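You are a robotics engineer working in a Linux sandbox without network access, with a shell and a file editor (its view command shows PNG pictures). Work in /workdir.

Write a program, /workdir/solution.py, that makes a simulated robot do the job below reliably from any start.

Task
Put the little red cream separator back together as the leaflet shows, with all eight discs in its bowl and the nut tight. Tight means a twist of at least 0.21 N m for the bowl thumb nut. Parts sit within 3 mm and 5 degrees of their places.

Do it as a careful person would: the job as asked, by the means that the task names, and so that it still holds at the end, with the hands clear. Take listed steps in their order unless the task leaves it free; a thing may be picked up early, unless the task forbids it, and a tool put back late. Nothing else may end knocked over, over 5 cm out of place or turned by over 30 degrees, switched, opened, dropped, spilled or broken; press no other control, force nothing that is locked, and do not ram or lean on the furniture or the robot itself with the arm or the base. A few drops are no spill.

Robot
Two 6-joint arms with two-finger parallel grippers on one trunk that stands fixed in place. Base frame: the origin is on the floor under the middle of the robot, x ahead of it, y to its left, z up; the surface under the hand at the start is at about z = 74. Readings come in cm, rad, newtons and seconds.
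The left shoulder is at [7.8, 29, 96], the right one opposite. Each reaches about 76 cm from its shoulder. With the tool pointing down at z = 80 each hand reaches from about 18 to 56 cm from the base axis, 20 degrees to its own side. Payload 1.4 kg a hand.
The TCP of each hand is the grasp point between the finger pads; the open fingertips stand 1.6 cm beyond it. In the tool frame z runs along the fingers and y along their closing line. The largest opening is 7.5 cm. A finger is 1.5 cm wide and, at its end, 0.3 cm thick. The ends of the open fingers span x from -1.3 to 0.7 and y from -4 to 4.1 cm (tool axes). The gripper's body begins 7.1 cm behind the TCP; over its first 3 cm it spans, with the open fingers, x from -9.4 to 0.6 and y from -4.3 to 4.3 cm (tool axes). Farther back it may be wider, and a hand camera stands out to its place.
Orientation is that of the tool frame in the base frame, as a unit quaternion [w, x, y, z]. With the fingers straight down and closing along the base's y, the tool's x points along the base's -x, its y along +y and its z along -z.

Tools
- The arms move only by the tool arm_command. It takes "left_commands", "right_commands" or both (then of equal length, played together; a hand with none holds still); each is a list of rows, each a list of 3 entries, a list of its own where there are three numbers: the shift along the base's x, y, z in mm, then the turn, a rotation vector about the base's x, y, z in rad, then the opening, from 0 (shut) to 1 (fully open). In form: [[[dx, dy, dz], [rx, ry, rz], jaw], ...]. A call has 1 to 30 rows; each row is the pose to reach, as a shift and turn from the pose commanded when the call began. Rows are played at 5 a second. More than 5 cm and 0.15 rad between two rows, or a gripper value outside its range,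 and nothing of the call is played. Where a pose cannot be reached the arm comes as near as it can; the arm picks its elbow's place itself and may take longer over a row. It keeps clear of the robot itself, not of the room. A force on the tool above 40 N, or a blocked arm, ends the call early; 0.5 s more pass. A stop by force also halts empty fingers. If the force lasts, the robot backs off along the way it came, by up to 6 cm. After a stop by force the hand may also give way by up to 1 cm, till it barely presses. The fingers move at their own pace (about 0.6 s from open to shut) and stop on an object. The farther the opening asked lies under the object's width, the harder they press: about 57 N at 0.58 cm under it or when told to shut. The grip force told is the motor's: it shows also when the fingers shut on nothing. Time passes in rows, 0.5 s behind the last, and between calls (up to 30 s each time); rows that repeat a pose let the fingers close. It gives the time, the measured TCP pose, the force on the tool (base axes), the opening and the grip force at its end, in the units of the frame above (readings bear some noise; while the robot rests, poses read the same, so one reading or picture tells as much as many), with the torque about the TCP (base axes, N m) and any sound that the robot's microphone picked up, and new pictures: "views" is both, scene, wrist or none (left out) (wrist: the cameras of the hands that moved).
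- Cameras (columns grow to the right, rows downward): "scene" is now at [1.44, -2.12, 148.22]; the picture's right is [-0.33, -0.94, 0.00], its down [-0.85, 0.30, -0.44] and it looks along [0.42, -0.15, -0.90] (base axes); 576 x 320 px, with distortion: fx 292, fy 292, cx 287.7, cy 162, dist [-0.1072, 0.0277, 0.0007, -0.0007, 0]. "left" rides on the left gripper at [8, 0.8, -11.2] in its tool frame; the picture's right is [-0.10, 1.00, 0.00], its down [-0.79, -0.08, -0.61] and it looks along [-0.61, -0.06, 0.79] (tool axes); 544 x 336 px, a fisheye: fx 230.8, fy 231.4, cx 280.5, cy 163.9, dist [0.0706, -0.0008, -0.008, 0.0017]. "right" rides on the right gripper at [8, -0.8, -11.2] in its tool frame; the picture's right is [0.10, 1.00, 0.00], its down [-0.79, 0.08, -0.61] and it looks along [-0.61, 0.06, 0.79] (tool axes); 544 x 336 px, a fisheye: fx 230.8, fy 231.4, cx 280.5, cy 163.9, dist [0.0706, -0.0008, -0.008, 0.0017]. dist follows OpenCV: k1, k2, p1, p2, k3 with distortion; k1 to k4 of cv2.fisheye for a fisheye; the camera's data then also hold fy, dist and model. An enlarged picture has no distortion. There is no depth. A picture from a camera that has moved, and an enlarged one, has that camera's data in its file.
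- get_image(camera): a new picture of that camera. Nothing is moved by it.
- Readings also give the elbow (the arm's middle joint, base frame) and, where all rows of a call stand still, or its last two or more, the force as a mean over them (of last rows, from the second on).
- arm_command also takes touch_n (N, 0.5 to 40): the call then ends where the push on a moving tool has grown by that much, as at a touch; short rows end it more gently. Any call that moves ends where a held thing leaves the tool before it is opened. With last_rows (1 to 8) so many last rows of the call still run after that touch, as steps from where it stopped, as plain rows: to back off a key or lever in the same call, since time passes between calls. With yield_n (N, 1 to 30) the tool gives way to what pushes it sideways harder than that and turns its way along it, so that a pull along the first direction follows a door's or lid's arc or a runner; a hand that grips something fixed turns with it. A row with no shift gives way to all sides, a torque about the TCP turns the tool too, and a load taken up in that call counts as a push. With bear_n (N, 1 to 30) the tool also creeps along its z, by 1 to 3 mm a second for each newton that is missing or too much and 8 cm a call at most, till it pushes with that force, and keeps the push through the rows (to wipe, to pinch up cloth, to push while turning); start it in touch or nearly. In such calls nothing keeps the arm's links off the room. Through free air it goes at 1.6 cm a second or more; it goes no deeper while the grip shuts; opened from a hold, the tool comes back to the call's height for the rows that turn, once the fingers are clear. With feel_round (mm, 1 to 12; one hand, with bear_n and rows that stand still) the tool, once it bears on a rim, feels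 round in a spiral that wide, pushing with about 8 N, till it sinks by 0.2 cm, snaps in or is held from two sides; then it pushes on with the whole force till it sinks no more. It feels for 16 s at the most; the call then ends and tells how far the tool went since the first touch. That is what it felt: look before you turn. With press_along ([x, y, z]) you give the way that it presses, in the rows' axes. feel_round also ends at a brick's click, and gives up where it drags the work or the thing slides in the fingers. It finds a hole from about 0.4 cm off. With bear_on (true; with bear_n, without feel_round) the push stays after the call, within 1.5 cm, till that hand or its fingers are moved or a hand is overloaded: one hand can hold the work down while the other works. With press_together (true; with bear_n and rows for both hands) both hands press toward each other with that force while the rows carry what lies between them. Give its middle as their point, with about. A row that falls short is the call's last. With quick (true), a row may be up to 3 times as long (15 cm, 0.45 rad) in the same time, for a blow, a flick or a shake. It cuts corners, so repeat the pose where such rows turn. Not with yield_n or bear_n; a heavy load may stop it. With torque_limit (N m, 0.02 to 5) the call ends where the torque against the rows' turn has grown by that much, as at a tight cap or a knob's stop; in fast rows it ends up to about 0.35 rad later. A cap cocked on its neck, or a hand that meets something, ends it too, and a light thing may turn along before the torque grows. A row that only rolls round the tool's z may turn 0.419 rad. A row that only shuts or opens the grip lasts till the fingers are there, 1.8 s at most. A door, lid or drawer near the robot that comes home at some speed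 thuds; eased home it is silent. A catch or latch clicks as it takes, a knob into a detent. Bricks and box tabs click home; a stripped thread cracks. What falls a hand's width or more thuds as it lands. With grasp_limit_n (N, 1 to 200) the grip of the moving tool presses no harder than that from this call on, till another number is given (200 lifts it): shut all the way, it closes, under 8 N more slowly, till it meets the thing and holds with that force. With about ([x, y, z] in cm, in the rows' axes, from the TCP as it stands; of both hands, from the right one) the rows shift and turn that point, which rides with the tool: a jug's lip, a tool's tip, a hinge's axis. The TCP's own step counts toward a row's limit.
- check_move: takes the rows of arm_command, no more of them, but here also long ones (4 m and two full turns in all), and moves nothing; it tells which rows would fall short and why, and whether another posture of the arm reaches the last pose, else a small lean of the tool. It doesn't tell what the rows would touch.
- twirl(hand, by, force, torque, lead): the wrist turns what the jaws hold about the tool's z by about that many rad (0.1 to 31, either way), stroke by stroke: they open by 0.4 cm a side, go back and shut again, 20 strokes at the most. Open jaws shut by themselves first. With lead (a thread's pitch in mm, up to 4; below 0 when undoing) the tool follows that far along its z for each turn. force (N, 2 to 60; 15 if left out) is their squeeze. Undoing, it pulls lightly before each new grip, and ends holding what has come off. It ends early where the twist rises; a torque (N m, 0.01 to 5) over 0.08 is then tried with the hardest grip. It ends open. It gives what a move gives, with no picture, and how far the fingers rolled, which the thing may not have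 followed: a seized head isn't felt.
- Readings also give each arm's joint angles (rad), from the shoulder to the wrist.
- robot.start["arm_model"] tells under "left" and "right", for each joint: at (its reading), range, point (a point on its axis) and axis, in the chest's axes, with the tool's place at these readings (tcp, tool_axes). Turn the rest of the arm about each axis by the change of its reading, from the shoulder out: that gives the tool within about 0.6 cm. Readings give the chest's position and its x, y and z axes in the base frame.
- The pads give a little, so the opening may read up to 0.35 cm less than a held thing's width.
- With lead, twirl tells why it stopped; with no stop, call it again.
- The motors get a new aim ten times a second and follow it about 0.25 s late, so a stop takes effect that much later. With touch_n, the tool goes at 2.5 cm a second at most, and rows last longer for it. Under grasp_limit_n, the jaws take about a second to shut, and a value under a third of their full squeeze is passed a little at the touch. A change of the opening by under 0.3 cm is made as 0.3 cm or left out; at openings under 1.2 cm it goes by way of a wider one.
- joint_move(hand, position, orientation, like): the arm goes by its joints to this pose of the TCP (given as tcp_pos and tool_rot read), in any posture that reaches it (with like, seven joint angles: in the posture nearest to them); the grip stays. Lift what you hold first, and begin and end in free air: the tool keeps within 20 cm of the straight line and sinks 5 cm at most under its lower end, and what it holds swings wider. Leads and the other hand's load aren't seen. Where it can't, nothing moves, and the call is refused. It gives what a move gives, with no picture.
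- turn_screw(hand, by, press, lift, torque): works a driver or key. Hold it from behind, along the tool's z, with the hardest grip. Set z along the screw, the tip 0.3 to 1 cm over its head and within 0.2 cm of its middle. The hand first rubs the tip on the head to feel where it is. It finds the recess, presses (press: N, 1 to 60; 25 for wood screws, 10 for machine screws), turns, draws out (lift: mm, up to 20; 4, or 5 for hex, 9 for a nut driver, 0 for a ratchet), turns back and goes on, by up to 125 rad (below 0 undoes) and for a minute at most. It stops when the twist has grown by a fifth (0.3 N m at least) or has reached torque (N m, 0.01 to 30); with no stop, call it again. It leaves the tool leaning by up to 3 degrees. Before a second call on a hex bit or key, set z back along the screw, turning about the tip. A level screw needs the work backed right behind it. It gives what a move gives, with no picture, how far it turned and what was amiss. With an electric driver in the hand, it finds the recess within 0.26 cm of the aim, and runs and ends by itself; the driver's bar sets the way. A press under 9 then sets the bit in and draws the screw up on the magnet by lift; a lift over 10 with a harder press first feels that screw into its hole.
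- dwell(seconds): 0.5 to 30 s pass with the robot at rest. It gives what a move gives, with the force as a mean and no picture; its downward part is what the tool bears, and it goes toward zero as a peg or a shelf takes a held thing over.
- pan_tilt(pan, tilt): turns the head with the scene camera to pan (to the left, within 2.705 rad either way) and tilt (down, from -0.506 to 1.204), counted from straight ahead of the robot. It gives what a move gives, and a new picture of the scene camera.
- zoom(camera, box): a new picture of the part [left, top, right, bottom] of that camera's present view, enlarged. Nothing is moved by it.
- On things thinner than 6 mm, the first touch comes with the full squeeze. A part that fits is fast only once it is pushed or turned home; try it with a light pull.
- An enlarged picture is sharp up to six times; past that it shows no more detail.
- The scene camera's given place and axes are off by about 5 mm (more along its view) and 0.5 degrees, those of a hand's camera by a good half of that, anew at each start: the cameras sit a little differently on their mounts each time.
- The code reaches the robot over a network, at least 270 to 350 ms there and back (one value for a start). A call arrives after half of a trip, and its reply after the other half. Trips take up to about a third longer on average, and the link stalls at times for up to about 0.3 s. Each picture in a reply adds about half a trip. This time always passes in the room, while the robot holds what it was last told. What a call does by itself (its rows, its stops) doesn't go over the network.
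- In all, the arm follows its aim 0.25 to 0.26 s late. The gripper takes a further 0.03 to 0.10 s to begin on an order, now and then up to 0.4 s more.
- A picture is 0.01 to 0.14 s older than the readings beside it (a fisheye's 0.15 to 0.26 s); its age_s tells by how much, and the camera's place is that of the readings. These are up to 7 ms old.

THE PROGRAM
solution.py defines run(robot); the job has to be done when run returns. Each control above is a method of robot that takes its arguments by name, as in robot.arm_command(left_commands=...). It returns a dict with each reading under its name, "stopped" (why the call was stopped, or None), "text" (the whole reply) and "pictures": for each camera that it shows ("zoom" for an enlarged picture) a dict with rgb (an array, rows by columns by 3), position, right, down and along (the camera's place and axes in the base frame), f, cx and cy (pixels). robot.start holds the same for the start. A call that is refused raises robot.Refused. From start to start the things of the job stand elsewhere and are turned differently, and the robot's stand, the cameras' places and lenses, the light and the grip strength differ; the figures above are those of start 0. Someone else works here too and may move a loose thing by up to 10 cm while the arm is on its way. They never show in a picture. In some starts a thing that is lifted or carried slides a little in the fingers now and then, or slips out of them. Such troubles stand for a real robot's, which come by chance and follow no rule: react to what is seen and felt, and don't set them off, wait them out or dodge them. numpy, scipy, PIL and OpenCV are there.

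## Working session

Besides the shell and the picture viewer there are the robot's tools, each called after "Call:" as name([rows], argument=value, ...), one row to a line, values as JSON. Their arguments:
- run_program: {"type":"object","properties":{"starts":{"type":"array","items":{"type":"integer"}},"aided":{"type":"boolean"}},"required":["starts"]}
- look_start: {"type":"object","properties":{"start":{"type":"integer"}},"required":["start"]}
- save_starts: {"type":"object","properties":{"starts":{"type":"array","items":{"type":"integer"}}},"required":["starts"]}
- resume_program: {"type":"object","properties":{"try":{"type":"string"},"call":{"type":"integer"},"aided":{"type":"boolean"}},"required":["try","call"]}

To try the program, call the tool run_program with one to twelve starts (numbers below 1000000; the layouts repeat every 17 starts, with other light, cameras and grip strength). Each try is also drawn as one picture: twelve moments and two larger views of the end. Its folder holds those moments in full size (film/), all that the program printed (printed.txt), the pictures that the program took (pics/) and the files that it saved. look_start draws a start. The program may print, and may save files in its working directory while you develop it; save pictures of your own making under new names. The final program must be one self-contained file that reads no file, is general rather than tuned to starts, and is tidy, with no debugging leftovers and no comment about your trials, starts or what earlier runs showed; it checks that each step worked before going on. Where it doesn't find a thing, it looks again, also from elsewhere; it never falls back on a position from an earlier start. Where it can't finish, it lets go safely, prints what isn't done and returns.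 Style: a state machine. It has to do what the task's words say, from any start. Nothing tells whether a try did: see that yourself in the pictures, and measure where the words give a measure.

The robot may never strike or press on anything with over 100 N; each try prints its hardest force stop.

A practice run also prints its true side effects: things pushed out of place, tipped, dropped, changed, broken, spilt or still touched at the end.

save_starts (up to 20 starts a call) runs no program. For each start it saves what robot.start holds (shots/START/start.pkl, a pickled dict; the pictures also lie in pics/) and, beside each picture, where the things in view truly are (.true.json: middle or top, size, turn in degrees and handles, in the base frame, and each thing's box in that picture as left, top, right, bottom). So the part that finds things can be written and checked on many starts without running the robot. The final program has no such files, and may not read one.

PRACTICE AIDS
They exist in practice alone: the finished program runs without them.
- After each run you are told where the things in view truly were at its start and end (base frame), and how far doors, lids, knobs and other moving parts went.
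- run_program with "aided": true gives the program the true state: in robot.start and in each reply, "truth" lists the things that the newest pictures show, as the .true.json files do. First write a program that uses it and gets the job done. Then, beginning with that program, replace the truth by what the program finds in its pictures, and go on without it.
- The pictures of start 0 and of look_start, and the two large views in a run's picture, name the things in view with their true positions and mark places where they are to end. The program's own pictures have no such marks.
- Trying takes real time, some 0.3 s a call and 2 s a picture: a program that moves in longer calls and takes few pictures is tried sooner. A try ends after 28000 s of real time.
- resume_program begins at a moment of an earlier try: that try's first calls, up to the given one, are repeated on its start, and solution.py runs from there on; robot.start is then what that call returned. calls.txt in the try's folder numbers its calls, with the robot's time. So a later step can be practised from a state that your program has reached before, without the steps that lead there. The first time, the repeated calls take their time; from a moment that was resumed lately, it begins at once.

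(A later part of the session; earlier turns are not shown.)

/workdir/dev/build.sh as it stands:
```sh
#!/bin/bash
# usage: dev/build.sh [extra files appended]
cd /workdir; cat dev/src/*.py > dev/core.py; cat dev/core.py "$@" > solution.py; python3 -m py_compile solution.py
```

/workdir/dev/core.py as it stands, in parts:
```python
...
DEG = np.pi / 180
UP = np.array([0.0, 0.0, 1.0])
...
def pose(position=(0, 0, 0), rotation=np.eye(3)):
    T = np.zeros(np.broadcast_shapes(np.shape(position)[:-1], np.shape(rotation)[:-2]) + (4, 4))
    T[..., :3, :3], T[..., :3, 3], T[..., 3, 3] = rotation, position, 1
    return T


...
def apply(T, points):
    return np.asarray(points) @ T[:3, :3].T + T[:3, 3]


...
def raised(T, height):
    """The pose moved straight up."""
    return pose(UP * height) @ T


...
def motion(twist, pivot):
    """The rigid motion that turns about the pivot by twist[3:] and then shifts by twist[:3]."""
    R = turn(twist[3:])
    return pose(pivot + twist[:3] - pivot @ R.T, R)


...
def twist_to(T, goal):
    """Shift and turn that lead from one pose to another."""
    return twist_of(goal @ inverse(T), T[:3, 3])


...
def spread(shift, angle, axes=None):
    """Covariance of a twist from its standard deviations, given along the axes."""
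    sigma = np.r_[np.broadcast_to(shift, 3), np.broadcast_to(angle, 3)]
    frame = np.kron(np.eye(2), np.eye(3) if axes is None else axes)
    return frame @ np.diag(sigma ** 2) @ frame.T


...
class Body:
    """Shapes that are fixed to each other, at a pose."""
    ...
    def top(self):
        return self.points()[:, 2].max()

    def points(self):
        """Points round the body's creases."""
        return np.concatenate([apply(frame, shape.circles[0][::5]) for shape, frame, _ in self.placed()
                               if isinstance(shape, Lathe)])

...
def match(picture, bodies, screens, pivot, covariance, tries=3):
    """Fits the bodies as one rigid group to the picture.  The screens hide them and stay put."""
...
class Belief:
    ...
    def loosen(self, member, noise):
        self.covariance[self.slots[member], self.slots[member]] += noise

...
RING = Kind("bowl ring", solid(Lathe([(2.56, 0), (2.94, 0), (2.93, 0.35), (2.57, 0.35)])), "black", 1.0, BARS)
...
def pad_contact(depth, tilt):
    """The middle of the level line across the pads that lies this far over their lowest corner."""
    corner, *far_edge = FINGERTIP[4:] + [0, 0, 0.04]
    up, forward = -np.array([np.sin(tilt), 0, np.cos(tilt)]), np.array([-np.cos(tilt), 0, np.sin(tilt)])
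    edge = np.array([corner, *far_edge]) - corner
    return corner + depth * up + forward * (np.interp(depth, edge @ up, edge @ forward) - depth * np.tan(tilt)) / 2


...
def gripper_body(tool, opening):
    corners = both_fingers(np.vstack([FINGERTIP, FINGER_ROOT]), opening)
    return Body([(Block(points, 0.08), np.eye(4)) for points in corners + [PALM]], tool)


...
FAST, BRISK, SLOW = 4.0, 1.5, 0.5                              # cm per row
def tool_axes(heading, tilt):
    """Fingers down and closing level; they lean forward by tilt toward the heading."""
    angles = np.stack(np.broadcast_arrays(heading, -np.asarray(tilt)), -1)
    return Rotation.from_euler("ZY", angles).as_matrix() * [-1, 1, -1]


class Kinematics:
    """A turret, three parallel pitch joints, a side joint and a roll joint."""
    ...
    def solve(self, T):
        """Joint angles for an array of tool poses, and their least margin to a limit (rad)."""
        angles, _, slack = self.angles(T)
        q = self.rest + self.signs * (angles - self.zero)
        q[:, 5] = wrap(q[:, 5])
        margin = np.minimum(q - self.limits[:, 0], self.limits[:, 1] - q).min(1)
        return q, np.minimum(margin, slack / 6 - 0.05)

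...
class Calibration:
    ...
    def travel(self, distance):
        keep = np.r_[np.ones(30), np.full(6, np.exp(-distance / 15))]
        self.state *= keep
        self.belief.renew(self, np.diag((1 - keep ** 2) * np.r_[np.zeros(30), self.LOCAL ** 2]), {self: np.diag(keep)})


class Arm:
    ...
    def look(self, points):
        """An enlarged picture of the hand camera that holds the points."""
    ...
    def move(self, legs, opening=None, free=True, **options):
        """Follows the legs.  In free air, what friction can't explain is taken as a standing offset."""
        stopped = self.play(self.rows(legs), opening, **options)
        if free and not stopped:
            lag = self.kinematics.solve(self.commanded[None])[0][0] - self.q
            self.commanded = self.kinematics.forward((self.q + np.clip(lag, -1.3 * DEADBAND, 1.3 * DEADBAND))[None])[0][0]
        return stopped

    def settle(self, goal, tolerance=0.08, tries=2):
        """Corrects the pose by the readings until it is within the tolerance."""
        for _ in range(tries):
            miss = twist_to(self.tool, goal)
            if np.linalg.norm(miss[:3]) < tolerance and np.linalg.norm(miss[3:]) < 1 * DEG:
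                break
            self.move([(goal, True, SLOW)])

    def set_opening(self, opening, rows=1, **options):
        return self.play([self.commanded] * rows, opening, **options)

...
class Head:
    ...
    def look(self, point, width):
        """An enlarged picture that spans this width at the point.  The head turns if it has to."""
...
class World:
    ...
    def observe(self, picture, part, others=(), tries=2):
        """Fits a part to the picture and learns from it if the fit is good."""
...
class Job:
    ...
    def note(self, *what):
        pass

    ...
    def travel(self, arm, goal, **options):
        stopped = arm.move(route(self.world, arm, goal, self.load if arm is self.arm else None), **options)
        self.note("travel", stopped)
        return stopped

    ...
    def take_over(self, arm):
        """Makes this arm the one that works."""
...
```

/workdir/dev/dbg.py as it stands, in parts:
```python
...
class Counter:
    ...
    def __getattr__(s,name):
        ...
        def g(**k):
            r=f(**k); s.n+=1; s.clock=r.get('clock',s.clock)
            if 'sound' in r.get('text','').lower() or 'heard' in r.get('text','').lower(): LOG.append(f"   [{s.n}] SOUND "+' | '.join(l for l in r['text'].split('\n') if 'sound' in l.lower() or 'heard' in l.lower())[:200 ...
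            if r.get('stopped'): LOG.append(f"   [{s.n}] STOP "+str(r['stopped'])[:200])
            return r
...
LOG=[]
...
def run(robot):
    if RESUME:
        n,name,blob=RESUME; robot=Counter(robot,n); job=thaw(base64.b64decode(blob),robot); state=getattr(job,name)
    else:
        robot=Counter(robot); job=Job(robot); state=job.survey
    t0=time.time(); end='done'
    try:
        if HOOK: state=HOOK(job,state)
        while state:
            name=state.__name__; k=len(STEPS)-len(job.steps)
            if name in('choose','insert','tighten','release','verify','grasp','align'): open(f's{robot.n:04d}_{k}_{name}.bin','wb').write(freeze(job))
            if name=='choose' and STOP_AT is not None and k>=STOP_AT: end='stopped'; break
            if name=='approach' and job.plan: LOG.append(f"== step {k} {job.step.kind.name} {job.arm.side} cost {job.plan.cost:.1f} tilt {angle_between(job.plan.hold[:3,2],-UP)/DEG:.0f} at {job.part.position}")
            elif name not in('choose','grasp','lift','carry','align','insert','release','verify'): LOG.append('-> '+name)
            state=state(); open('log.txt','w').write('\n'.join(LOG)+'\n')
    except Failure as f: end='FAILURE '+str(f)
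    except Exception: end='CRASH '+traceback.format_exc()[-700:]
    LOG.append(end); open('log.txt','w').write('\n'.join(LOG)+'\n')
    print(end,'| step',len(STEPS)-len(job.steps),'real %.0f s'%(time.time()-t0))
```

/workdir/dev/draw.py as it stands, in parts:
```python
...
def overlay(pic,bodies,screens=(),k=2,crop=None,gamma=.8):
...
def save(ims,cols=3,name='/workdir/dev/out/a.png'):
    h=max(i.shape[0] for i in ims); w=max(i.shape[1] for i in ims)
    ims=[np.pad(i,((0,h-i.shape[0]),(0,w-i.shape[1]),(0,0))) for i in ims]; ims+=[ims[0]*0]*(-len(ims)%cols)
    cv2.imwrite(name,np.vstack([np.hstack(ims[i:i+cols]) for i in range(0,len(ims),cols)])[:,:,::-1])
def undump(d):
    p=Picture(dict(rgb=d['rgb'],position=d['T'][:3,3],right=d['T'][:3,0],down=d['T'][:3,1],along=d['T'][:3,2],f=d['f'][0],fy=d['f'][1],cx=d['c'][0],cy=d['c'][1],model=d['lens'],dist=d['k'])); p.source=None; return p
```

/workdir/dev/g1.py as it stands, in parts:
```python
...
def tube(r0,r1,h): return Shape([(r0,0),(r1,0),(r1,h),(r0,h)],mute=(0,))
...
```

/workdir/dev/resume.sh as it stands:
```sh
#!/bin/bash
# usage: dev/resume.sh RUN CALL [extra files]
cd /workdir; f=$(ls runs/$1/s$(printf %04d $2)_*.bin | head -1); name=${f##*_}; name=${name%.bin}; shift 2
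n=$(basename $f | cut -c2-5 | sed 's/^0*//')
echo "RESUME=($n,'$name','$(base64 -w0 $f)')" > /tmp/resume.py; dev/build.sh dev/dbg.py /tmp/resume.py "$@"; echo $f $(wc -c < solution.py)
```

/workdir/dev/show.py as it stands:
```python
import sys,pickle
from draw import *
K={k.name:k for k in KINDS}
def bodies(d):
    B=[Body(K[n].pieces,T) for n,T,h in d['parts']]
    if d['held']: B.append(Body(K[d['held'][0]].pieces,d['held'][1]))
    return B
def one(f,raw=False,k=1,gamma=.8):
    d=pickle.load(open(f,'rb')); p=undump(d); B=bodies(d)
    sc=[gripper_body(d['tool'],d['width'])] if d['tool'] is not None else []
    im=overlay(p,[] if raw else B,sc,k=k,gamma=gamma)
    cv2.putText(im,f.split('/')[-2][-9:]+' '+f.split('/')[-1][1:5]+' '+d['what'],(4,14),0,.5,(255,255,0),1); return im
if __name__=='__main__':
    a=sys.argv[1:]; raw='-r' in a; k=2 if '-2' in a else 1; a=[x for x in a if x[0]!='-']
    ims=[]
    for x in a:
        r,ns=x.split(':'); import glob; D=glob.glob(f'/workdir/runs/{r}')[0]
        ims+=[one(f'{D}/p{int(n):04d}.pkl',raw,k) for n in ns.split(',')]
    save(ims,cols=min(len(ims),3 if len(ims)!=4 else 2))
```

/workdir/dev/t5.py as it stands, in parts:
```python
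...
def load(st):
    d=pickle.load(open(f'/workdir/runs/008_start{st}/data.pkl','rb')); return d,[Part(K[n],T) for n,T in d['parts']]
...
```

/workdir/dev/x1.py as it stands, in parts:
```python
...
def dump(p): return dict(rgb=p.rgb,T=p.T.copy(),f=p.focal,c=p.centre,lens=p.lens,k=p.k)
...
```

Call:
resume_program(try="011_start0", call=33)

```text
start 0: the program ran to its end; ended at 143 s after 35 calls; force stops 0; side effects: none; picture: runs/013_start0/film.png
truly, at the start (base frame, cm): separator stand middle [41.0, -10.0, 79.4], turned -90.0 degrees; bowl base middle [49.5, 3.0, 80.0], turned -90.0 degrees; bowl ring middle [50.0, 11.5, 76.1], turned -90.0 degrees; cone disc middle [27.0, 3.5, 76.7], turned -90.0 degrees; cone disc middle [27.0, 11.5, 76.7], turned -90.0 degrees; cone disc middle [27.0, 19.5, 76.7], turned -90.0 degrees; cone disc middle [27.0, 27.5, 76.7], turned -90.0 degrees; cone disc middle [34.5, 3.5, 76.7], turned -90.0 degrees; cone disc middle [34.5, 11.5, 76.7], turned -90.0 degrees; cone disc middle [34.5, 19.5, 76.7], turned -90.0 degrees; cone disc middle [34.5, 27.5, 76.7], turned -90.0 degrees; dividing disc middle [42.2, 11.5, 77.2], turned -90.0 degrees; bowl hood middle [48.5, 29.8, 77.9], turned -52.0 degrees; skim milk spout middle [28.5, -28.0, 77.5], turned -90.0 degrees; cream spout middle [40.5, -28.0, 77.0], turned -90.0 degrees; float chamber middle [25.1, -46.7, 77.0], turned -132.0 degrees
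truly, at the end (base frame, cm): separator stand middle [41.0, -10.0, 79.4], turned -90.0 degrees; bowl base middle [41.1, -9.9, 86.2], turned -102.0 degrees; bowl ring middle [50.1, 14.1, 76.0], turned -67.0 degrees; cone disc middle [27.0, 3.5, 76.7], turned -90.0 degrees; cone disc middle [27.0, 11.5, 76.7], turned -90.0 degrees; cone disc middle [27.0, 19.5, 76.7], turned -90.0 degrees; cone disc middle [27.0, 27.5, 76.7], turned -90.0 degrees; cone disc middle [34.5, 3.5, 76.7], turned -90.0 degrees; cone disc middle [34.5, 11.5, 76.7], turned -90.0 degrees; cone disc middle [34.5, 19.5, 76.7], turned -90.0 degrees; cone disc middle [34.5, 27.5, 76.7], turned -90.0 degrees; dividing disc middle [42.2, 11.5, 77.2], turned -90.0 degrees; bowl hood middle [48.5, 29.8, 77.9], turned -52.0 degrees; skim milk spout middle [28.5, -28.0, 77.5], turned -90.0 degrees; cream spout middle [40.5, -28.0, 77.0], turned -90.0 degrees; float chamber middle [25.1, -46.7, 77.0], turned -132.0 degrees
done | step 1 real 199 s
```

```bash
cd /workdir; cut -c1-250 runs/013_start0/log.txt; cd dev; python3 - <<'E'
from show import *
import glob
ims=[]
for f in sorted(glob.glob('../runs/013_start0/p*.pkl')):
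    d=pickle.load(open(f,'rb')); p=undump(d)
    ims.append(overlay(p,[],k=1,gamma=.6)[140:440,60:484])
save(ims[::2]+ims[1::2],3)
E
```

```text
  [35 96s] obs fit(0.68/191 [ 0.02 -0.08 -0.03] [ 0.  0. -0.]) [49.7  11.62 75.9 ]
  [40 105s] closed 5.00 4.97 [ 0.03 -0.04 -0.  ] [ 0.  -0.3 -0. ] F[1. 3. 1.] g8
  [42 107s] lifted 4.85 F[ 4.  4. -1.] g0
  [46 112s] obs fit(0.71/195 [ 0.09  0.05 -0.02] [ 0.  -0.1 -0. ]) [49.78 11.66 75.9 ]
  [51 120s] closed 5.30 5.11 [-0.14 -0.16 -0.37] [-0.4  0.3 -0.2] F[2. 1. 0.] g0
  [53 122s] lifted 5.16 F[ 8.  8. -2.] g0
  [59 130s] obs fit(0.30/182 [-0.23  0.67 -0.04] [0.1 0.3 0. ]) [49.78 11.66 75.9 ]
  [64 137s] closed 0 0.00 [-0.18  0.22 -0.31] [0.6 0.6 0.5] F[-1. -2.  6.] g12
  [66 139s] lifted 0.00 F[-7. -8.  1.] g13
done
```

View /workdir/dev/out/a.png

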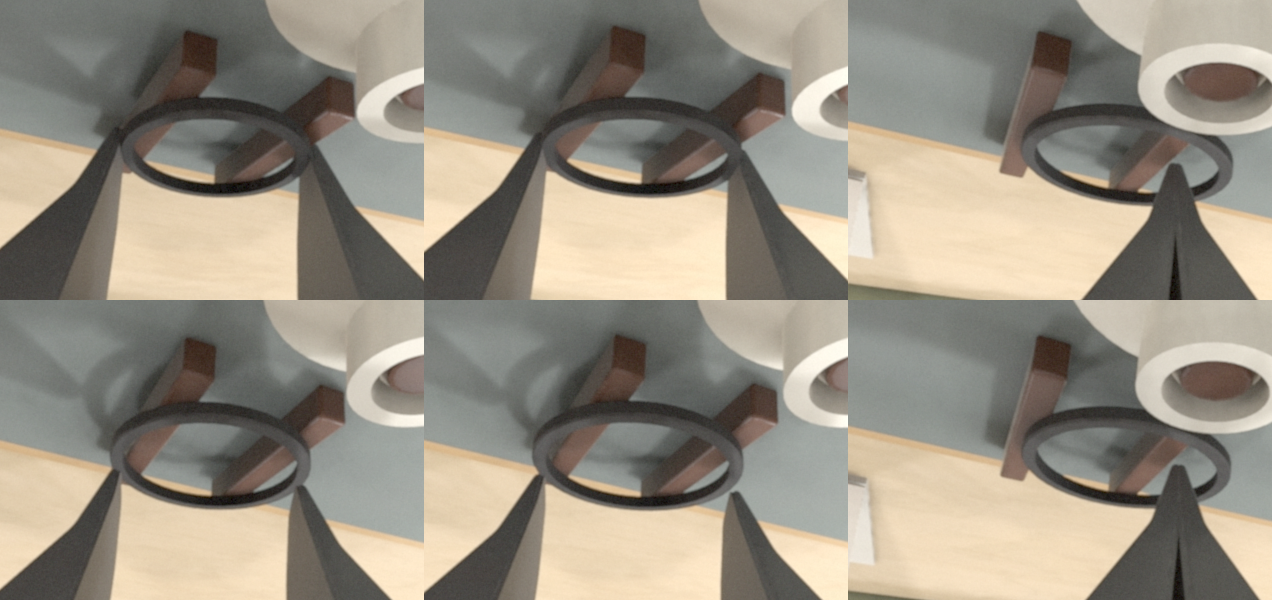

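```bash
cd /workdir; cat > /tmp/h.py <<'E'
def HOOK(job,state):
    arm,part,world=job.arm,job.part,job.world
    ax=tool_axes(12*DEG,35*DEG)
    for w,off,op,depth in ((5.3,0,7.5,0.9),(0,2.75,1.3,0.6)):
        hold=pose(UP*.17+off*ax[:,1],ax)@pose(-pad_contact(depth,35*DEG))
        arm.move([(raised(arm.tool,1.5),True,BRISK),(raised(part.T@hold,3),True,BRISK)],opening=op)
        world.belief.loosen(part,spread([.2,.2,0.01],.01)); job.note('obs',world.observe(arm.look(part.points()),part,tries=3),part.position)
        goal=part.T@hold
        arm.move([(raised(goal,1.5),True,SLOW),(goal,True,SLOW)]); arm.settle(goal,tries=3)
        arm.set_opening(w,2,grasp_limit_n=15); job.note('closed',w,arm.width,arm.look(part.points()),twist_to(arm.tool,goal))
        arm.move([(raised(goal,1.5),True,SLOW)]); job.note('lifted',arm.width,arm.look(part.points()))
        arm.move([(raised(goal,0.2),True,SLOW)]); arm.set_opening(op,2); arm.move([(raised(goal,2),True,SLOW)])
E
dev/resume.sh 011_start0 33 /tmp/h.py
```

```text
runs/011_start0/s0033_1_grasp.bin 345482
```

Call:
resume_program(try="011_start0", call=33)

```text
start 0: the program ran to its end; ended at 136 s after 26 calls; force stops 0; side effects: none; picture: runs/014_start0/film.png
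truly, at the start (base frame, cm): separator stand middle [41.0, -10.0, 79.4], turned -90.0 degrees; bowl base middle [49.5, 3.0, 80.0], turned -90.0 degrees; bowl ring middle [50.0, 11.5, 76.1], turned -90.0 degrees; cone disc middle [27.0, 3.5, 76.7], turned -90.0 degrees; cone disc middle [27.0, 11.5, 76.7], turned -90.0 degrees; cone disc middle [27.0, 19.5, 76.7], turned -90.0 degrees; cone disc middle [27.0, 27.5, 76.7], turned -90.0 degrees; cone disc middle [34.5, 3.5, 76.7], turned -90.0 degrees; cone disc middle [34.5, 11.5, 76.7], turned -90.0 degrees; cone disc middle [34.5, 19.5, 76.7], turned -90.0 degrees; cone disc middle [34.5, 27.5, 76.7], turned -90.0 degrees; dividing disc middle [42.2, 11.5, 77.2], turned -90.0 degrees; bowl hood middle [48.5, 29.8, 77.9], turned -52.0 degrees; skim milk spout middle [28.5, -28.0, 77.5], turned -90.0 degrees; cream spout middle [40.5, -28.0, 77.0], turned -90.0 degrees; float chamber middle [25.1, -46.7, 77.0], turned -132.0 degrees
truly, at the end (base frame, cm): separator stand middle [41.0, -10.0, 79.4], turned -90.0 degrees; bowl base middle [41.1, -9.9, 86.2], turned -102.0 degrees; bowl ring middle [49.8, 11.4, 76.1], turned -93.0 degrees; cone disc middle [27.0, 3.5, 76.7], turned -90.0 degrees; cone disc middle [27.0, 11.5, 76.7], turned -90.0 degrees; cone disc middle [27.0, 19.5, 76.7], turned -90.0 degrees; cone disc middle [27.0, 27.5, 76.7], turned -90.0 degrees; cone disc middle [34.5, 3.5, 76.7], turned -90.0 degrees; cone disc middle [34.5, 11.5, 76.7], turned -90.0 degrees; cone disc middle [34.5, 19.5, 76.7], turned -90.0 degrees; cone disc middle [34.5, 27.5, 76.7], turned -90.0 degrees; dividing disc middle [42.2, 11.5, 77.2], turned -90.0 degrees; bowl hood middle [48.5, 29.8, 77.9], turned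 -52.0 degrees; skim milk spout middle [28.5, -28.0, 77.5], turned -90.0 degrees; cream spout middle [40.5, -28.0, 77.0], turned -90.0 degrees; float chamber middle [25.1, -46.7, 77.0], turned -132.0 degrees
done | step 1 real 191 s
```

```bash
cd /workdir; cut -c1-250 runs/014_start0/log.txt; cd dev; python3 - <<'E'
from show import *
import glob
ims=[]
for f in sorted(glob.glob('../runs/014_start0/p*.pkl')):
    d=pickle.load(open(f,'rb')); p=undump(d)
    ims.append(overlay(p,[],k=1,gamma=.6)[140:440,60:484])
save(ims[::2]+ims[1::2],2)
E
```

```text
  [35 97s] obs fit(0.69/195 [-0.02 -0.03 -0.03] [-0.  0. -0.]) [49.67 11.67 75.9 ]
  [41 106s] closed 5.30 5.14 [ 0.15  0.13 -0.12] [ 0.3 -0.2  0.2] F[-3. -3.  1.] g0
  [43 109s] lifted 5.14 F[-1. -2. -1.] g0
  [48 118s] obs fit(0.71/197 [-0.05 -0.36 -0.02] [ 0.  0. -0.]) [49.64 11.38 75.9 ]
  [54 128s] closed 0 0.19 [-0.49 -0.63 -0.28] [-1.6  1.1  0.1] F[-2. -1.  2.] g18
  [56 130s] lifted 0.19 F[ 6.  9. -2.] g18
done
```

View /workdir/dev/out/a.png

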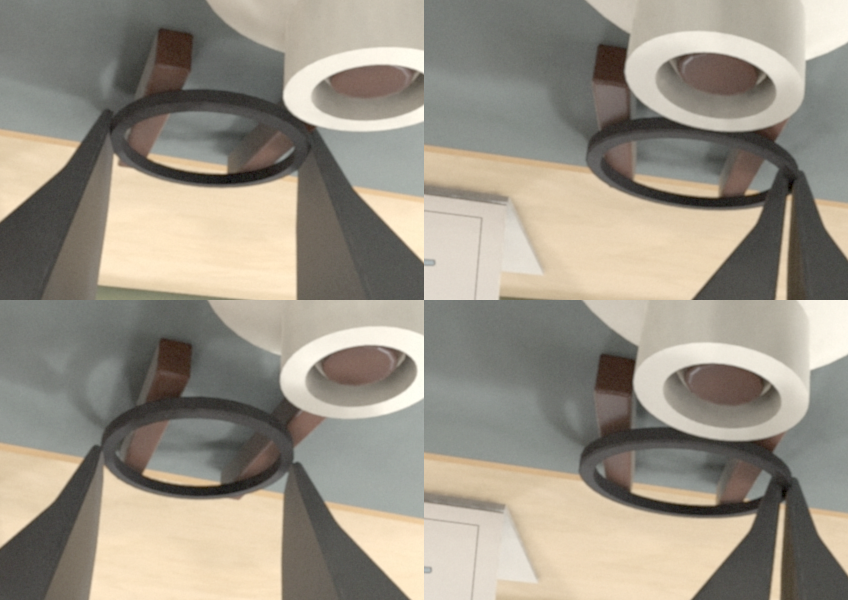

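```bash
cd /workdir/dev; python3 - <<'E'
from show import *
import glob
np.set_printoptions(precision=2,suppress=True)
for r in ('012','013','014'):
  for f in sorted(glob.glob(f'../runs/{r}_start0/p*.pkl')):
    d=pickle.load(open(f,'rb')); p=undump(d); T=[T for n,T,h in d['parts'] if n=='bowl ring'][0]
    B=Body(RING.pieces,T); fit=match(p,[B],[gripper_body(d['tool'],d['width'])],B.middle,spread(.3,1*DEG),tries=5)
    print(r,f[-8:-4],d['what'],'w',d['width'],'tip',apply(d['tool'],[.48,0,1.55])-T[:3,3],'ring fit %.2f'%fit.support,fit.twist[:3])
E
python3 - <<'E'
import json
t=json.load(open('/workdir/shots/0/pics/000_scene.true.json'))
for x in (t if isinstance(t,list) else t.get('things',t)):
    if 'ring' in str(x): print(x)
E
```

```text
012 0038 at w 7.49 tip [-0.25 -0.11 -0.41] ring fit 0.70 [-0.01 -0.02 -0.03]
012 0040 closed w 5.52 tip [-0.25 -0.13 -0.44] ring fit 0.57 [ 0.33  0.14 -0.21]
012 0042 lifted w 5.52 tip [-0.38 -0.23  0.12] ring fit 0.62 [ 0.34  0.08 -0.07]
012 0047 closed w 5.23 tip [0.02 0.05 0.1 ] ring fit 0.38 [ 0.33 -0.08  0.06]
012 0049 lifted w 5.21 tip [-0.13  0.03  0.49] ring fit 0.67 [ 0.5   0.27 -0.05]
012 0054 closed w 4.92 tip [0.11 0.16 0.35] ring fit 0.67 [ 0.39  0.11 -0.1 ]
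012 0056 lifted w 4.92 tip [-0.05 -0.04  0.44] ring fit 0.68 [ 0.42  0.12 -0.03]
013 0040 closed w 4.97 tip [-0.18 -0.01 -0.33] ring fit 0.35 [ 0.08 -0.25  0.01]
013 0042 lifted w 4.85 tip [-0.26 -0.11  0.74] ring fit 0.66 [ 0.47  0.2  -0.24]
013 0051 closed w 5.11 tip [ 0.01  0.12 -0.25] ring fit 0.40 [ 0.12 -0.05 -0.02]
013 0053 lifted w 5.16 tip [-0.1   0.05  0.76] ring fit 0.68 [-0.    0.04 -0.02]
013 0064 closed w 0.0 tip [-0.89  2.29 -0.02] ring fit 0.64 [-0.33  1.08 -0.11]
013 0066 lifted w 0.0 tip [-1.09  2.36  0.15] ring fit 0.25 [-0.52  0.68  0.03]
014 0041 closed w 5.14 tip [-0.25 -0.16 -0.61] ring fit 0.44 [ 0.2  -0.21 -0.14]
014 0043 lifted w 5.14 tip [-0.47 -0.46  0.38] ring fit 0.37 [ 0.06 -0.16  0.02]
014 0054 closed w 0.19 tip [-0.22  3.33 -0.14] ring fit 0.58 [ 0.39  0.66 -0.08]
014 0056 lifted w 0.19 tip [-0.29  3.19 -0.03] ring fit 0.56 [0.35 0.53 0.09]
{'name': 'bowl ring', 'centre': [50.0, 11.5, 76.1], 'size': [5.9, 5.9, 0.4], 'yaw': -90.0, 'tilt': 0, 'foot_top_z': [75.9, 76.3], 'box': [175, 136, 197, 155]}
```

```bash
cd /workdir; python3 - <<'E'
p='dev/dbg.py'; s=open(p).read()
s=s.replace("            r=f(**k); s.n+=1;","            r=f(**k); REC.append((s.n+1,name,k,{a:b for a,b in r.items() if a!='pictures'})); s.n+=1;")
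s=s.replace("LOG=[]\n","LOG=[]; REC=[]\n")
s=s.replace("    LOG.append(end); open(","    pickle.dump((({a:b for a,b in robot.start.items() if a!='pictures'}),REC),open('rec.pkl','wb'))\n    LOG.append(end); open(")
open(p,'w').write(s)
E
cat > /tmp/h.py <<'E'
def HOOK(job,state):
    part,world=job.part,job.world
    job.take_over(world.arms[0]); arm=job.arm
    ax=tool_axes(-90*DEG,10*DEG)
    for fs,off,op,depth in (((2,6,15),0,7.5,0.6),((15,),-2.75,1.6,0.6)):
        hold=pose(UP*.17+off*ax[:,1],ax)@pose(-pad_contact(depth,10*DEG))
        job.travel(arm,raised(part.T@hold,3),opening=op)
        world.belief.loosen(part,spread([.2,.2,0.01],.01)); job.note('obs',world.observe(arm.look(part.points()),part,tries=3),part.position)
        goal=part.T@hold
        for f in fs:
            arm.move([(raised(goal,1.5),True,SLOW),(goal,True,SLOW)]); arm.settle(goal,tries=3)
            arm.set_opening(0,2,grasp_limit_n=f); job.note('closed',f,arm.width,arm.look(part.points()),twist_to(arm.tool,goal))
            arm.move([(raised(goal,2),True,SLOW)]); job.note('lifted',arm.width,arm.look(part.points()),twist_to(arm.tool,raised(goal,2)))
            arm.move([(raised(goal,0.2),True,SLOW)]); arm.set_opening(op,2); arm.move([(raised(goal,2),True,SLOW)])
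E
dev/resume.sh 011_start0 33 /tmp/h.py
```

```text
runs/011_start0/s0033_1_grasp.bin 345733
```

Call:
resume_program(try="011_start0", call=33)

```text
start 0: the program ran to its end; ended at 195 s after 53 calls; force stops 0; side effects: none; picture: runs/015_start0/film.png
truly, at the start (base frame, cm): separator stand middle [41.0, -10.0, 79.4], turned -90.0 degrees; bowl base middle [49.5, 3.0, 80.0], turned -90.0 degrees; bowl ring middle [50.0, 11.5, 76.1], turned -90.0 degrees; cone disc middle [27.0, 3.5, 76.7], turned -90.0 degrees; cone disc middle [27.0, 11.5, 76.7], turned -90.0 degrees; cone disc middle [27.0, 19.5, 76.7], turned -90.0 degrees; cone disc middle [27.0, 27.5, 76.7], turned -90.0 degrees; cone disc middle [34.5, 3.5, 76.7], turned -90.0 degrees; cone disc middle [34.5, 11.5, 76.7], turned -90.0 degrees; cone disc middle [34.5, 19.5, 76.7], turned -90.0 degrees; cone disc middle [34.5, 27.5, 76.7], turned -90.0 degrees; dividing disc middle [42.2, 11.5, 77.2], turned -90.0 degrees; bowl hood middle [48.5, 29.8, 77.9], turned -52.0 degrees; skim milk spout middle [28.5, -28.0, 77.5], turned -90.0 degrees; cream spout middle [40.5, -28.0, 77.0], turned -90.0 degrees; float chamber middle [25.1, -46.7, 77.0], turned -132.0 degrees
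truly, at the end (base frame, cm): separator stand middle [41.0, -10.0, 79.4], turned -90.0 degrees; bowl base middle [41.1, -9.9, 86.2], turned -102.0 degrees; bowl ring middle [49.8, 11.5, 76.1], turned -89.0 degrees; cone disc middle [27.0, 3.5, 76.7], turned -90.0 degrees; cone disc middle [27.0, 11.5, 76.7], turned -90.0 degrees; cone disc middle [27.0, 19.5, 76.7], turned -90.0 degrees; cone disc middle [27.0, 27.5, 76.7], turned -90.0 degrees; cone disc middle [34.5, 3.5, 76.7], turned -90.0 degrees; cone disc middle [34.5, 11.5, 76.7], turned -90.0 degrees; cone disc middle [34.5, 19.5, 76.7], turned -90.0 degrees; cone disc middle [34.5, 27.5, 76.7], turned -90.0 degrees; dividing disc middle [42.2, 11.5, 77.2], turned -90.0 degrees; bowl hood middle [48.5, 29.8, 77.9], turned -52.0 degrees; skim milk spout middle [28.5, -28.0, 77.5], turned -90.0 degrees; cream spout middle [40.5, -28.0, 77.0], turned -90.0 degrees; float chamber middle [25.1, -46.7, 77.0], turned -132.0 degrees
done | step 1 real 396 s
```

```bash
cd /workdir; cut -c1-250 runs/015_start0/log.txt; cd dev; python3 - <<'E'
from show import *
import glob
ims=[]
for f in sorted(glob.glob('../runs/015_start0/p*.pkl')):
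    d=pickle.load(open(f,'rb')); p=undump(d)
    ims.append(overlay(p,[],k=1,gamma=.6)[100:440,100:444])
save(ims[::2]+ims[1::2],4)
E
```

```text
  [35 103s] travel None
  [36 108s] travel None
  [39 114s] travel None
  [41 120s] travel None
  [42 120s] obs fit(0.77/182 [-0.82  0.04 -0.32] [0.6 0.6 0.1]) [49.42 11.75 75.9 ]
  [48 132s] closed 2 2.95 [ 0.08 -0.06 -0.03] [0.1 0.1 0.1] F[ 1. -0.  1.] g3
  [50 134s] lifted 2.95 [ 0.17 -0.08  0.07] [-0.1 -0.3  0. ] F[ 8. -2. -2.] g3
  [57 148s] closed 6 2.78 [ 0.2  -0.02  0.18] [ 0.1 -0.2 -0.4] F[-1. -1. -0.] g6
  [59 150s] lifted 2.78 [ 0.14 -0.04  0.15] [ 0.  -0.3 -0. ] F[-0. -0. -2.] g6
  [66 164s] closed 15 2.71 [ 0.14  0.05 -0.01] [ 0.3 -0.1  0.1] F[ 2. -1.  1.] g9
  [70 168s] lifted 2.71 [ 0.1  -0.    0.07] [ 0.1 -0.4 -0.2] F[ 1. -0. -1.] g9
  [74 178s] travel None
  [77 180s] obs fit(0.78/190 [0.01 0.06 0.02] [0.  0.1 0. ]) [49.43 11.8  75.9 ]
  [81 187s] closed 15 0.41 [ 0.24 -0.04  0.09] [ 0.1 -0.2  0.1] F[ 0.  1. -0.] g18
  [83 189s] lifted 0.41 [ 0.14 -0.06  0.19] [-0.1 -0.3 -0.2] F[ 0.  0. -2.] g18
done
```

View /workdir/dev/out/a.png

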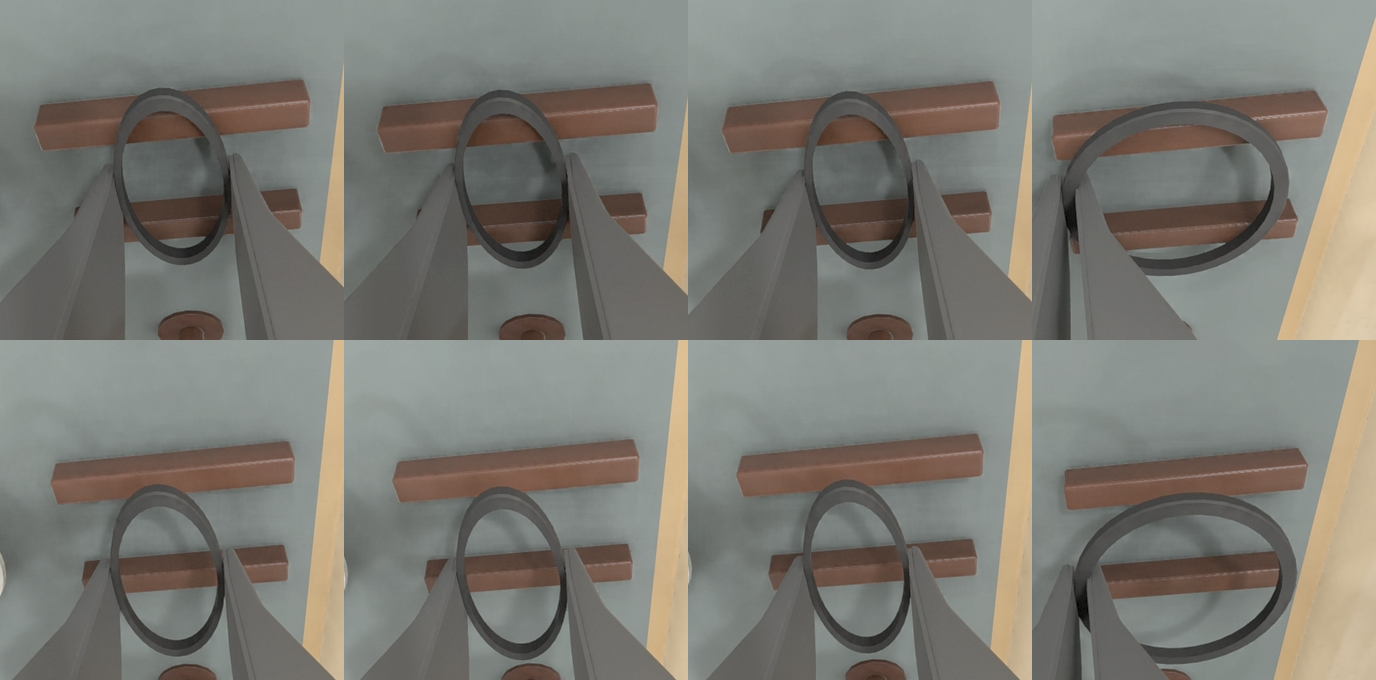

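```bash
cd /workdir
cd dev; cat > lag.py <<'E'
import sys,pickle
from core import *
np.set_printoptions(precision=1,suppress=True,linewidth=200)
S0=pickle.load(open('/workdir/shots/0/start.pkl','rb'))
def series(run,side):
    start,REC=pickle.load(open(f'/workdir/runs/{run}/rec.pkl','rb')); m=start.get('arm_model',S0['arm_model'])
    K=Kinematics(m[side],np.array(start['chest position']))
    def rd(r):
        w,x,y,z=r[side+'_tool_rot']; return pose(r[side+'_tcp_pos'],Rotation.from_quat([x,y,z,w]).as_matrix())
    cmd=rd(start); q0=K.solve(cmd[None])[0][0]; qc0=q0; out=[]
    for n,name,k,r in REC:
        if side+'_tcp_pos' not in r: continue
        rows=k.get(side+'_commands')
        if rows:
            P=np.array([motion(np.r_[np.array(a)/10,b],cmd[:3,3])@cmd for a,b,_ in rows]); cmd=P[-1]
            if r['stopped'] or 'out of reach' in r['text']: cmd=rd(r)
            q=K.solve(rd(r)[None])[0][0]; qc=K.solve(cmd[None])[0][0]
            out.append(dict(n=n,rows=len(rows),q=q,dq=q-q0,dc=qc-qc0,lag=qc-q,cart=twist_to(rd(r),cmd),F=r[side+'_force'],stop=r['stopped'],K=K,path=K.solve(P)[0])); q0=q; qc0=qc
    return out
if __name__=='__main__':
    for o in series(sys.argv[1],sys.argv[2]): print(o['n'],o['rows'],'dcmd',(o['dc']*1e3).clip(-99,99).round(),'dq',(o['dq']*1e3).clip(-99,99).round(),'lag',(o['lag']*1e3).round(1),'mm',o['cart'][:3]*10,'S' if o['stop'] else '')
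E
python3 lag.py 015_start0 left
```

```text
36 18 dcmd [ 99.  99. -99.  43. -99. -99.] dq [ 99.  99. -99.  41. -99. -99.] lag [ 3.8  5.  -2.5  1.8 -0.9  1.5] mm [-0.3 -1.4 -0.8] 
39 10 dcmd [ 99.  99. -99. -99.  99.  99.] dq [ 99.  99. -99. -99.  99.  99.] lag [ 4.6  4.9  3.  -7.5  3.6  7.9] mm [-0.1 -2.3 -2.3] 
41 21 dcmd [-99.  99. -99. -99. -99. -99.] dq [-99.  99. -99. -99. -99. -99.] lag [ 0.6  5.4  6.3 -9.5  0.8  1.4] mm [-0.6  0.1 -4. ] 
43 7 dcmd [  3.  33.  76. -96.  11.  17.] dq [  2.  30.  83. -99.   5.   7.] lag [ 0.9  8.9 -1.1 -3.3  6.7 11.4] mm [-0.6  0.9 -3.7] 
44 1 dcmd [ -0.   1. -15.  14.   1.   0.] dq [-3.  2. -7. 10. -0.  1.] lag [ 3.4  7.4 -8.2  0.5  8.  10.8] mm [ 0.6 -0.8 -1.3] 
45 1 dcmd [  5.  -2.  -0. -13.   1.  -2.] dq [ 4.  1. -7. -6.  1.  1.] lag [ 3.9  4.2 -1.9 -7.3  8.6  8.1] mm [ 1.  -1.1 -1.3] 
46 1 dcmd [-4. -6. 14. -0.  1. -5.] dq [ -2.  -3.  22. -14.  -1.  -3.] lag [ 2.7  1.2 -9.2  6.6 10.1  6.2] mm [ 1.1 -0.2  1.8] 
47 2 dcmd [ 0. -0.  0. -0.  0.  0.] dq [ 0. -2. -9.  9.  6. -1.] lag [ 2.5  3.5 -0.5 -2.6  4.4  7.7] mm [-0.4 -0.5 -1.4] 
49 5 dcmd [  1. -34. -38.  70.   1.   4.] dq [  2. -27. -31.  66.   1.   1.] lag [ 1.  -3.2 -6.6  0.6  4.3 10.4] mm [ 2.  -0.9  3.2] 
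51 4 dcmd [  0.  37.  35. -64.   0.   1.] dq [ -1.  25.  26. -55.  -3.   0.] lag [ 2.9  8.4  2.5 -8.7  8.1 11.4] mm [-0.7  0.1 -4.2] 
52 2 dcmd [ 0. -0.  0.  0.  0.  0.] dq [-0.  1.  7. -9.  2. -1.] lag [ 3.4  7.6 -4.8 -0.1  6.3 11.9] mm [-0.5 -0.6 -2.2] 
53 5 dcmd [ -0. -37. -36.  64.  -6.   1.] dq [ -2. -24. -37.  65.  -3.  -1.] lag [ 5.2 -5.6 -2.9 -0.9  3.5 13. ] mm [ 0.6 -2.6  3.4] 
54 5 dcmd [ -1.  38.  38. -70.  -0.   1.] dq [  2.  26.  26. -57.   1.   1.] lag [  2.    6.4   8.9 -13.7   2.7  13.1] mm [-1.6 -0.  -5. ] 
55 1 dcmd [ 1.  2.  2. -5. -1.  0.] dq [ 2.  3.  1. -4.  0.  2.] lag [  1.1   5.2  10.  -14.1   2.   11.9] mm [-1.4  0.2 -4.6] 
56 2 dcmd [ 0.  0. -0.  0.  0.  0.] dq [-1. -0.  9. -9. -2.  5.] lag [ 2.3  5.2  0.6 -5.2  3.6  7.4] mm [-0.4 -0.5 -2.4] 
58 5 dcmd [ -2. -42. -36.  69.   6.  -9.] dq [ -2. -29. -34.  67.   1.  -7.] lag [ 2.2 -7.9 -1.9 -3.2  8.4  4.9] mm [ 2.4 -0.8  4.3] 
60 4 dcmd [  4.  34.  36. -64.   1.   1.] dq [  3.  14.  36. -63.  -0.   3.] lag [ 2.7 12.9 -2.  -4.6  9.2  3.5] mm [-0.5  0.5 -5.2] 
61 2 dcmd [0. 0. 0. 0. 0. 0.] dq [ 1.  6. -2.  1.  4. -2.] lag [ 2.2  7.3 -0.2 -5.8  5.2  5. ] mm [-0.1 -0.2 -3.1] 
62 4 dcmd [ -4. -28. -34.  63.  -6.  -0.] dq [ -5. -23. -25.  52.  -5.   0.] lag [  3.3   1.8 -10.    5.8   4.1   4.4] mm [ 0.9 -1.5  1.7] 
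63 4 dcmd [  1.  42.  30. -64.   4.   1.] dq [  3.  37.  14. -48.   3.  -0.] lag [ 0.9  6.5  6.2 -9.6  4.4  5.3] mm [-1.   0.7 -4.3] 
64 1 dcmd [ 3. -9.  2. -1. -4. -0.] dq [ 3. -1. -2.  3.  0.  1.] lag [  0.9  -1.7   9.8 -12.7   0.3   4.7] mm [-0.3 -0.4 -1.5] 
65 2 dcmd [-0.  0. -0.  0.  0.  0.] dq [-1. -5.  5. -5. -4. -3.] lag [ 1.6  3.   4.7 -7.6  4.5  7.6] mm [-0.6  0.1 -2.4] 
67 5 dcmd [ -4. -36. -34.  66.   4.   4.] dq [ -6. -23. -35.  66.   1.   2.] lag [  3.1 -10.6   5.7  -7.2   8.3   9.1] mm [ 1.1 -0.8  3.6] 
71 4 dcmd [  5.  29.  36. -64.   0.  -4.] dq [  6.  14.  28. -56.   2.  -1.] lag [  2.1   5.1  13.7 -15.6   6.9   5.7] mm [-1.7  0.9 -5.4] 
72 2 dcmd [0. 0. 0. 0. 0. 0.] dq [  1.  -2.  13. -11.   4.   0.] lag [ 1.6  6.7  0.4 -4.4  2.4  5.5] mm [-0.6 -0.2 -3.1] 
73 4 dcmd [ -4. -33. -33.  62.  -6.   1.] dq [ -0. -26. -18.  49.  -5.   1.] lag [ -2.6  -0.  -13.9   8.4   0.9   5.1] mm [2.6 0.2 3.4] 
74 16 dcmd [ 30. -99.  99. -66.   5.  31.] dq [ 22. -99.  99. -51.  -1.  24.] lag [ 5.6  7.2  4.1 -6.2  7.  12.1] mm [-2.  -0.8 -4. ] 
78 7 dcmd [  0.  55.  36. -85.   3.  -6.] dq [  4.  55.  33. -82.   5.   1.] lag [ 1.6  7.1  7.2 -9.5  4.9  5.4] mm [-1.6  0.8 -4.6] 
79 1 dcmd [-8.  0.  3. -3. -6. -1.] dq [-5. -2.  6. -3. -2. -2.] lag [-1.   9.5  3.6 -8.6  1.6  6.5] mm [-0.9  1.1 -4.8] 
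80 2 dcmd [0. 0. 0. 0. 0. 0.] dq [-0. -0.  9. -8. -0. -0.] lag [-0.9  9.8 -5.  -0.3  1.6  6.6] mm [ 0.   0.6 -3. ] 
82 5 dcmd [ -1. -43. -35.  71.   6.   4.] dq [ -1. -28. -34.  67.   4.   3.] lag [-0.8 -6.1 -5.7  3.5  3.2  8.4] mm [ 1.9 -0.1  4. ] 
84 4 dcmd [  3.  36.  34. -65.   0.  -5.] dq [  1.  20.  28. -55.  -3.  -0.] lag [ 1.  10.5  0.5 -6.6  5.9  3.6] mm [-0.3  0.7 -4.5] 
85 2 dcmd [-0.  0. -0.  0.  0.  0.] dq [-0. -1.  8. -7.  1. -6.] lag [ 1.5 11.1 -7.1  0.5  4.4  9.8] mm [-0.  -0.1 -3.1] 
86 5 dcmd [ -1. -35. -33.  65.  -5.   7.] dq [  1. -22. -30.  58.  -1.   7.] lag [  0.3  -2.6 -10.7   7.9   0.4   9.1] mm [ 1.5 -1.1  3.6] 
```

```bash
cd /workdir/dev; sed -i "s/q=K.solve(rd(r)\[None\])\[0\]\[0\]; qc=/q=np.array(r[side+'_joint angles'])[JOINTS]; qp=K.solve(rd(r)[None])[0][0]; qc=/; s/out.append(dict(n=n,/out.append(dict(qp=qp,t=r['clock'],n=n,/" lag.py; python3 - <<'E'
from lag import *
for o in series('015_start0','left')[3:24]: print(o['n'],o['rows'],'dcmd',(o['dc']*1e3).clip(-99,99).round(),'dq',(o['dq']*1e3).clip(-99,99).round(),'lag',(o['lag']*1e3).round(),'qp-q',((o['qp']-o['q'])*1e3).round())
print(o['q'])
start,REC=pickle.load(open(f'/workdir/runs/015_start0/rec.pkl','rb'))
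for n,name,k,r in REC[12:17]: print(n,name,r.get('clock'),r.get('left_tcp_pos'),r.get('left_tool_rot'),r.get('left_joint angles'))
E
```

```text
43 7 dcmd [  3.  33.  76. -96.  11.  17.] dq [  1.  30.  85. -99.   3.   9.] lag [ 2.  9. -2. -3.  8.  9.] qp-q [ 1.  0. -1.  0.  1. -2.]
44 1 dcmd [ -0.   1. -15.  14.   1.   0.] dq [-1.  2. -7.  9.  0. -2.] lag [  3.   8. -10.   2.   9.  12.] qp-q [-1.  1. -1.  1.  1.  1.]
45 1 dcmd [  5.  -2.  -0. -13.   1.  -2.] dq [ 3.  0. -7. -6.  2.  2.] lag [ 5.  6. -3. -6.  8.  8.] qp-q [ 1.  2. -1.  2. -1. -0.]
46 1 dcmd [-4. -6. 14. -0.  1. -5.] dq [ -2.  -2.  21. -12.   0.  -2.] lag [  3.   2. -10.   6.   8.   5.] qp-q [ 0.  1. -0. -1. -2. -1.]
47 2 dcmd [ 0. -0.  0. -0.  0.  0.] dq [  0.  -2. -10.  11.   2.  -2.] lag [ 3.  4.  0. -5.  6.  7.] qp-q [ 0.  1.  1. -2.  2. -0.]
49 5 dcmd [  1. -34. -38.  70.   1.   4.] dq [  2. -26. -30.  64.   1.   0.] lag [ 2. -4. -7.  1.  6. 11.] qp-q [ 1. -0. -1. -0.  2.  1.]
51 4 dcmd [  0.  37.  35. -64.   0.   1.] dq [ -2.  24.  24. -54.   0.   2.] lag [ 4.  9.  4. -9.  7. 11.] qp-q [ 1.  1.  2. -1. -1. -1.]
52 2 dcmd [ 0. -0.  0.  0.  0.  0.] dq [ 0.  0.  9. -9.  0.  0.] lag [ 4.  9. -5. -0.  7. 11.] qp-q [ 1.  2. -0. -0.  0. -1.]
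53 5 dcmd [ -0. -37. -36.  64.  -6.   1.] dq [ -1. -22. -38.  65.  -3.  -2.] lag [ 5. -6. -2. -1.  4. 13.] qp-q [-0. -0.  0. -0.  0.  0.]
54 5 dcmd [ -1.  38.  38. -70.  -0.   1.] dq [  1.  24.  28. -58.   0.   2.] lag [  3.   8.   7. -13.   4.  13.] qp-q [ 1.  2. -2.  1.  1. -0.]
55 1 dcmd [ 1.  2.  2. -5. -1.  0.] dq [ 2.  5.  0. -3.  0.  0.] lag [  2.   5.   9. -15.   3.  13.] qp-q [ 1. -0. -1. -0.  1.  1.]
56 2 dcmd [ 0.  0. -0.  0.  0.  0.] dq [ 0.  0.  7. -9.  0.  7.] lag [ 2.  5.  2. -6.  3.  6.] qp-q [-1. -0.  2. -0. -1. -1.]
58 5 dcmd [ -2. -42. -36.  69.   6.  -9.] dq [ -3. -29. -32.  65.   0.  -7.] lag [ 3. -8. -2. -2.  9.  4.] qp-q [ 0.  0.  0.  1.  0. -1.]
60 4 dcmd [  4.  34.  36. -64.   1.   1.] dq [  3.  12.  40. -65.   0.   2.] lag [ 3. 15. -6. -1.  9.  3.] qp-q [ 0.  2. -4.  4.  0. -0.]
61 2 dcmd [0. 0. 0. 0. 0. 0.] dq [ 0.  7. -5.  4.  3.  0.] lag [ 3.  8. -1. -5.  6.  3.] qp-q [ 1.  0. -1.  1.  1. -2.]
62 4 dcmd [ -4. -28. -34.  63.  -6.  -0.] dq [ -5. -23. -28.  55.  -3.  -2.] lag [ 4.  2. -7.  4.  3.  5.] qp-q [ 1.  0.  3. -2. -1.  1.]
63 4 dcmd [  1.  42.  30. -64.   4.   1.] dq [  3.  35.  19. -54.   2.   0.] lag [ 2.  9.  4. -6.  5.  6.] qp-q [ 1.  3. -3.  4.  0.  0.]
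64 1 dcmd [ 3. -9.  2. -1. -4. -0.] dq [ 4.  0. -1.  4.  0.  2.] lag [  1.  -0.   7. -11.   1.   4.] qp-q [ 0.  2. -3.  2.  1. -1.]
65 2 dcmd [-0.  0. -0.  0.  0.  0.] dq [-2. -3.  3. -4. -4. -4.] lag [ 3.  3.  4. -7.  5.  8.] qp-q [ 1. -0. -1.  1.  0. -0.]
67 5 dcmd [ -4. -36. -34.  66.   4.   4.] dq [ -5. -23. -35.  67.   0.   4.] lag [  4. -11.   5.  -7.   9.   7.] qp-q [ 1. -0. -1. -0.  1. -2.]
71 4 dcmd [  5.  29.  36. -64.   0.  -4.] dq [  5.  12.  30. -58.   4.  -2.] lag [  4.   7.  11. -14.   6.   5.] qp-q [ 1.  2. -2.  2. -1. -0.]
[ 0.4  0.9  1.3  0.8  1.4 -1.1]
46 arm_command 127.0 [49.7, 10.85, 77.21] [0.083, 0.715, 0.692, -0.051] [0.443, 0.939, 0.0, 1.274, 0.808, 1.419, -1.15]
47 arm_command 131.9 [49.85, 10.88, 77.53] [0.083, 0.716, 0.692, -0.048] [0.443, 0.937, 0.0, 1.264, 0.819, 1.421, -1.152]
48 zoom None None None None
49 arm_command 134.4 [49.72, 10.85, 79.47] [0.079, 0.716, 0.692, -0.049] [0.445, 0.911, 0.0, 1.234, 0.883, 1.422, -1.152]
50 zoom None None None None
```

```bash
cd /workdir; cat > /tmp/h.py <<'E'
def HOOK(job,state):
    arm=job.arm; R=job.robot; rng=np.random.default_rng(0)
    arm.move([(raised(arm.tool,6),True,BRISK)],opening=6)
    J=0.8
    def go(d,n=1,still=0,jaw=J): R.arm_command(right_commands=[[(np.array(d)*10*min(1,(k+1)/n)).tolist(),[0,0,0],jaw] for k in range(n+still)])
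    for d in ((0,0,-2),(0,0,2),(-1,-1,0),(1,1,0)):
        go(d,4)
        for _ in range(3): R.dwell(seconds=.5)
        go((0,0,0),1); go((0,0,0),2,jaw=0.7); go((0,0,0),2)
    for k in (1,2,3,5,8):
        go((0,0,-2),4,k); go((0,0,2),4,k)
    for sgn in (-1,1):
        for k in range(10): go((0,0,sgn*.1),1,2)
E
dev/resume.sh 011_start0 33 /tmp/h.py
```

```text
runs/011_start0/s0033_1_grasp.bin 345333
```

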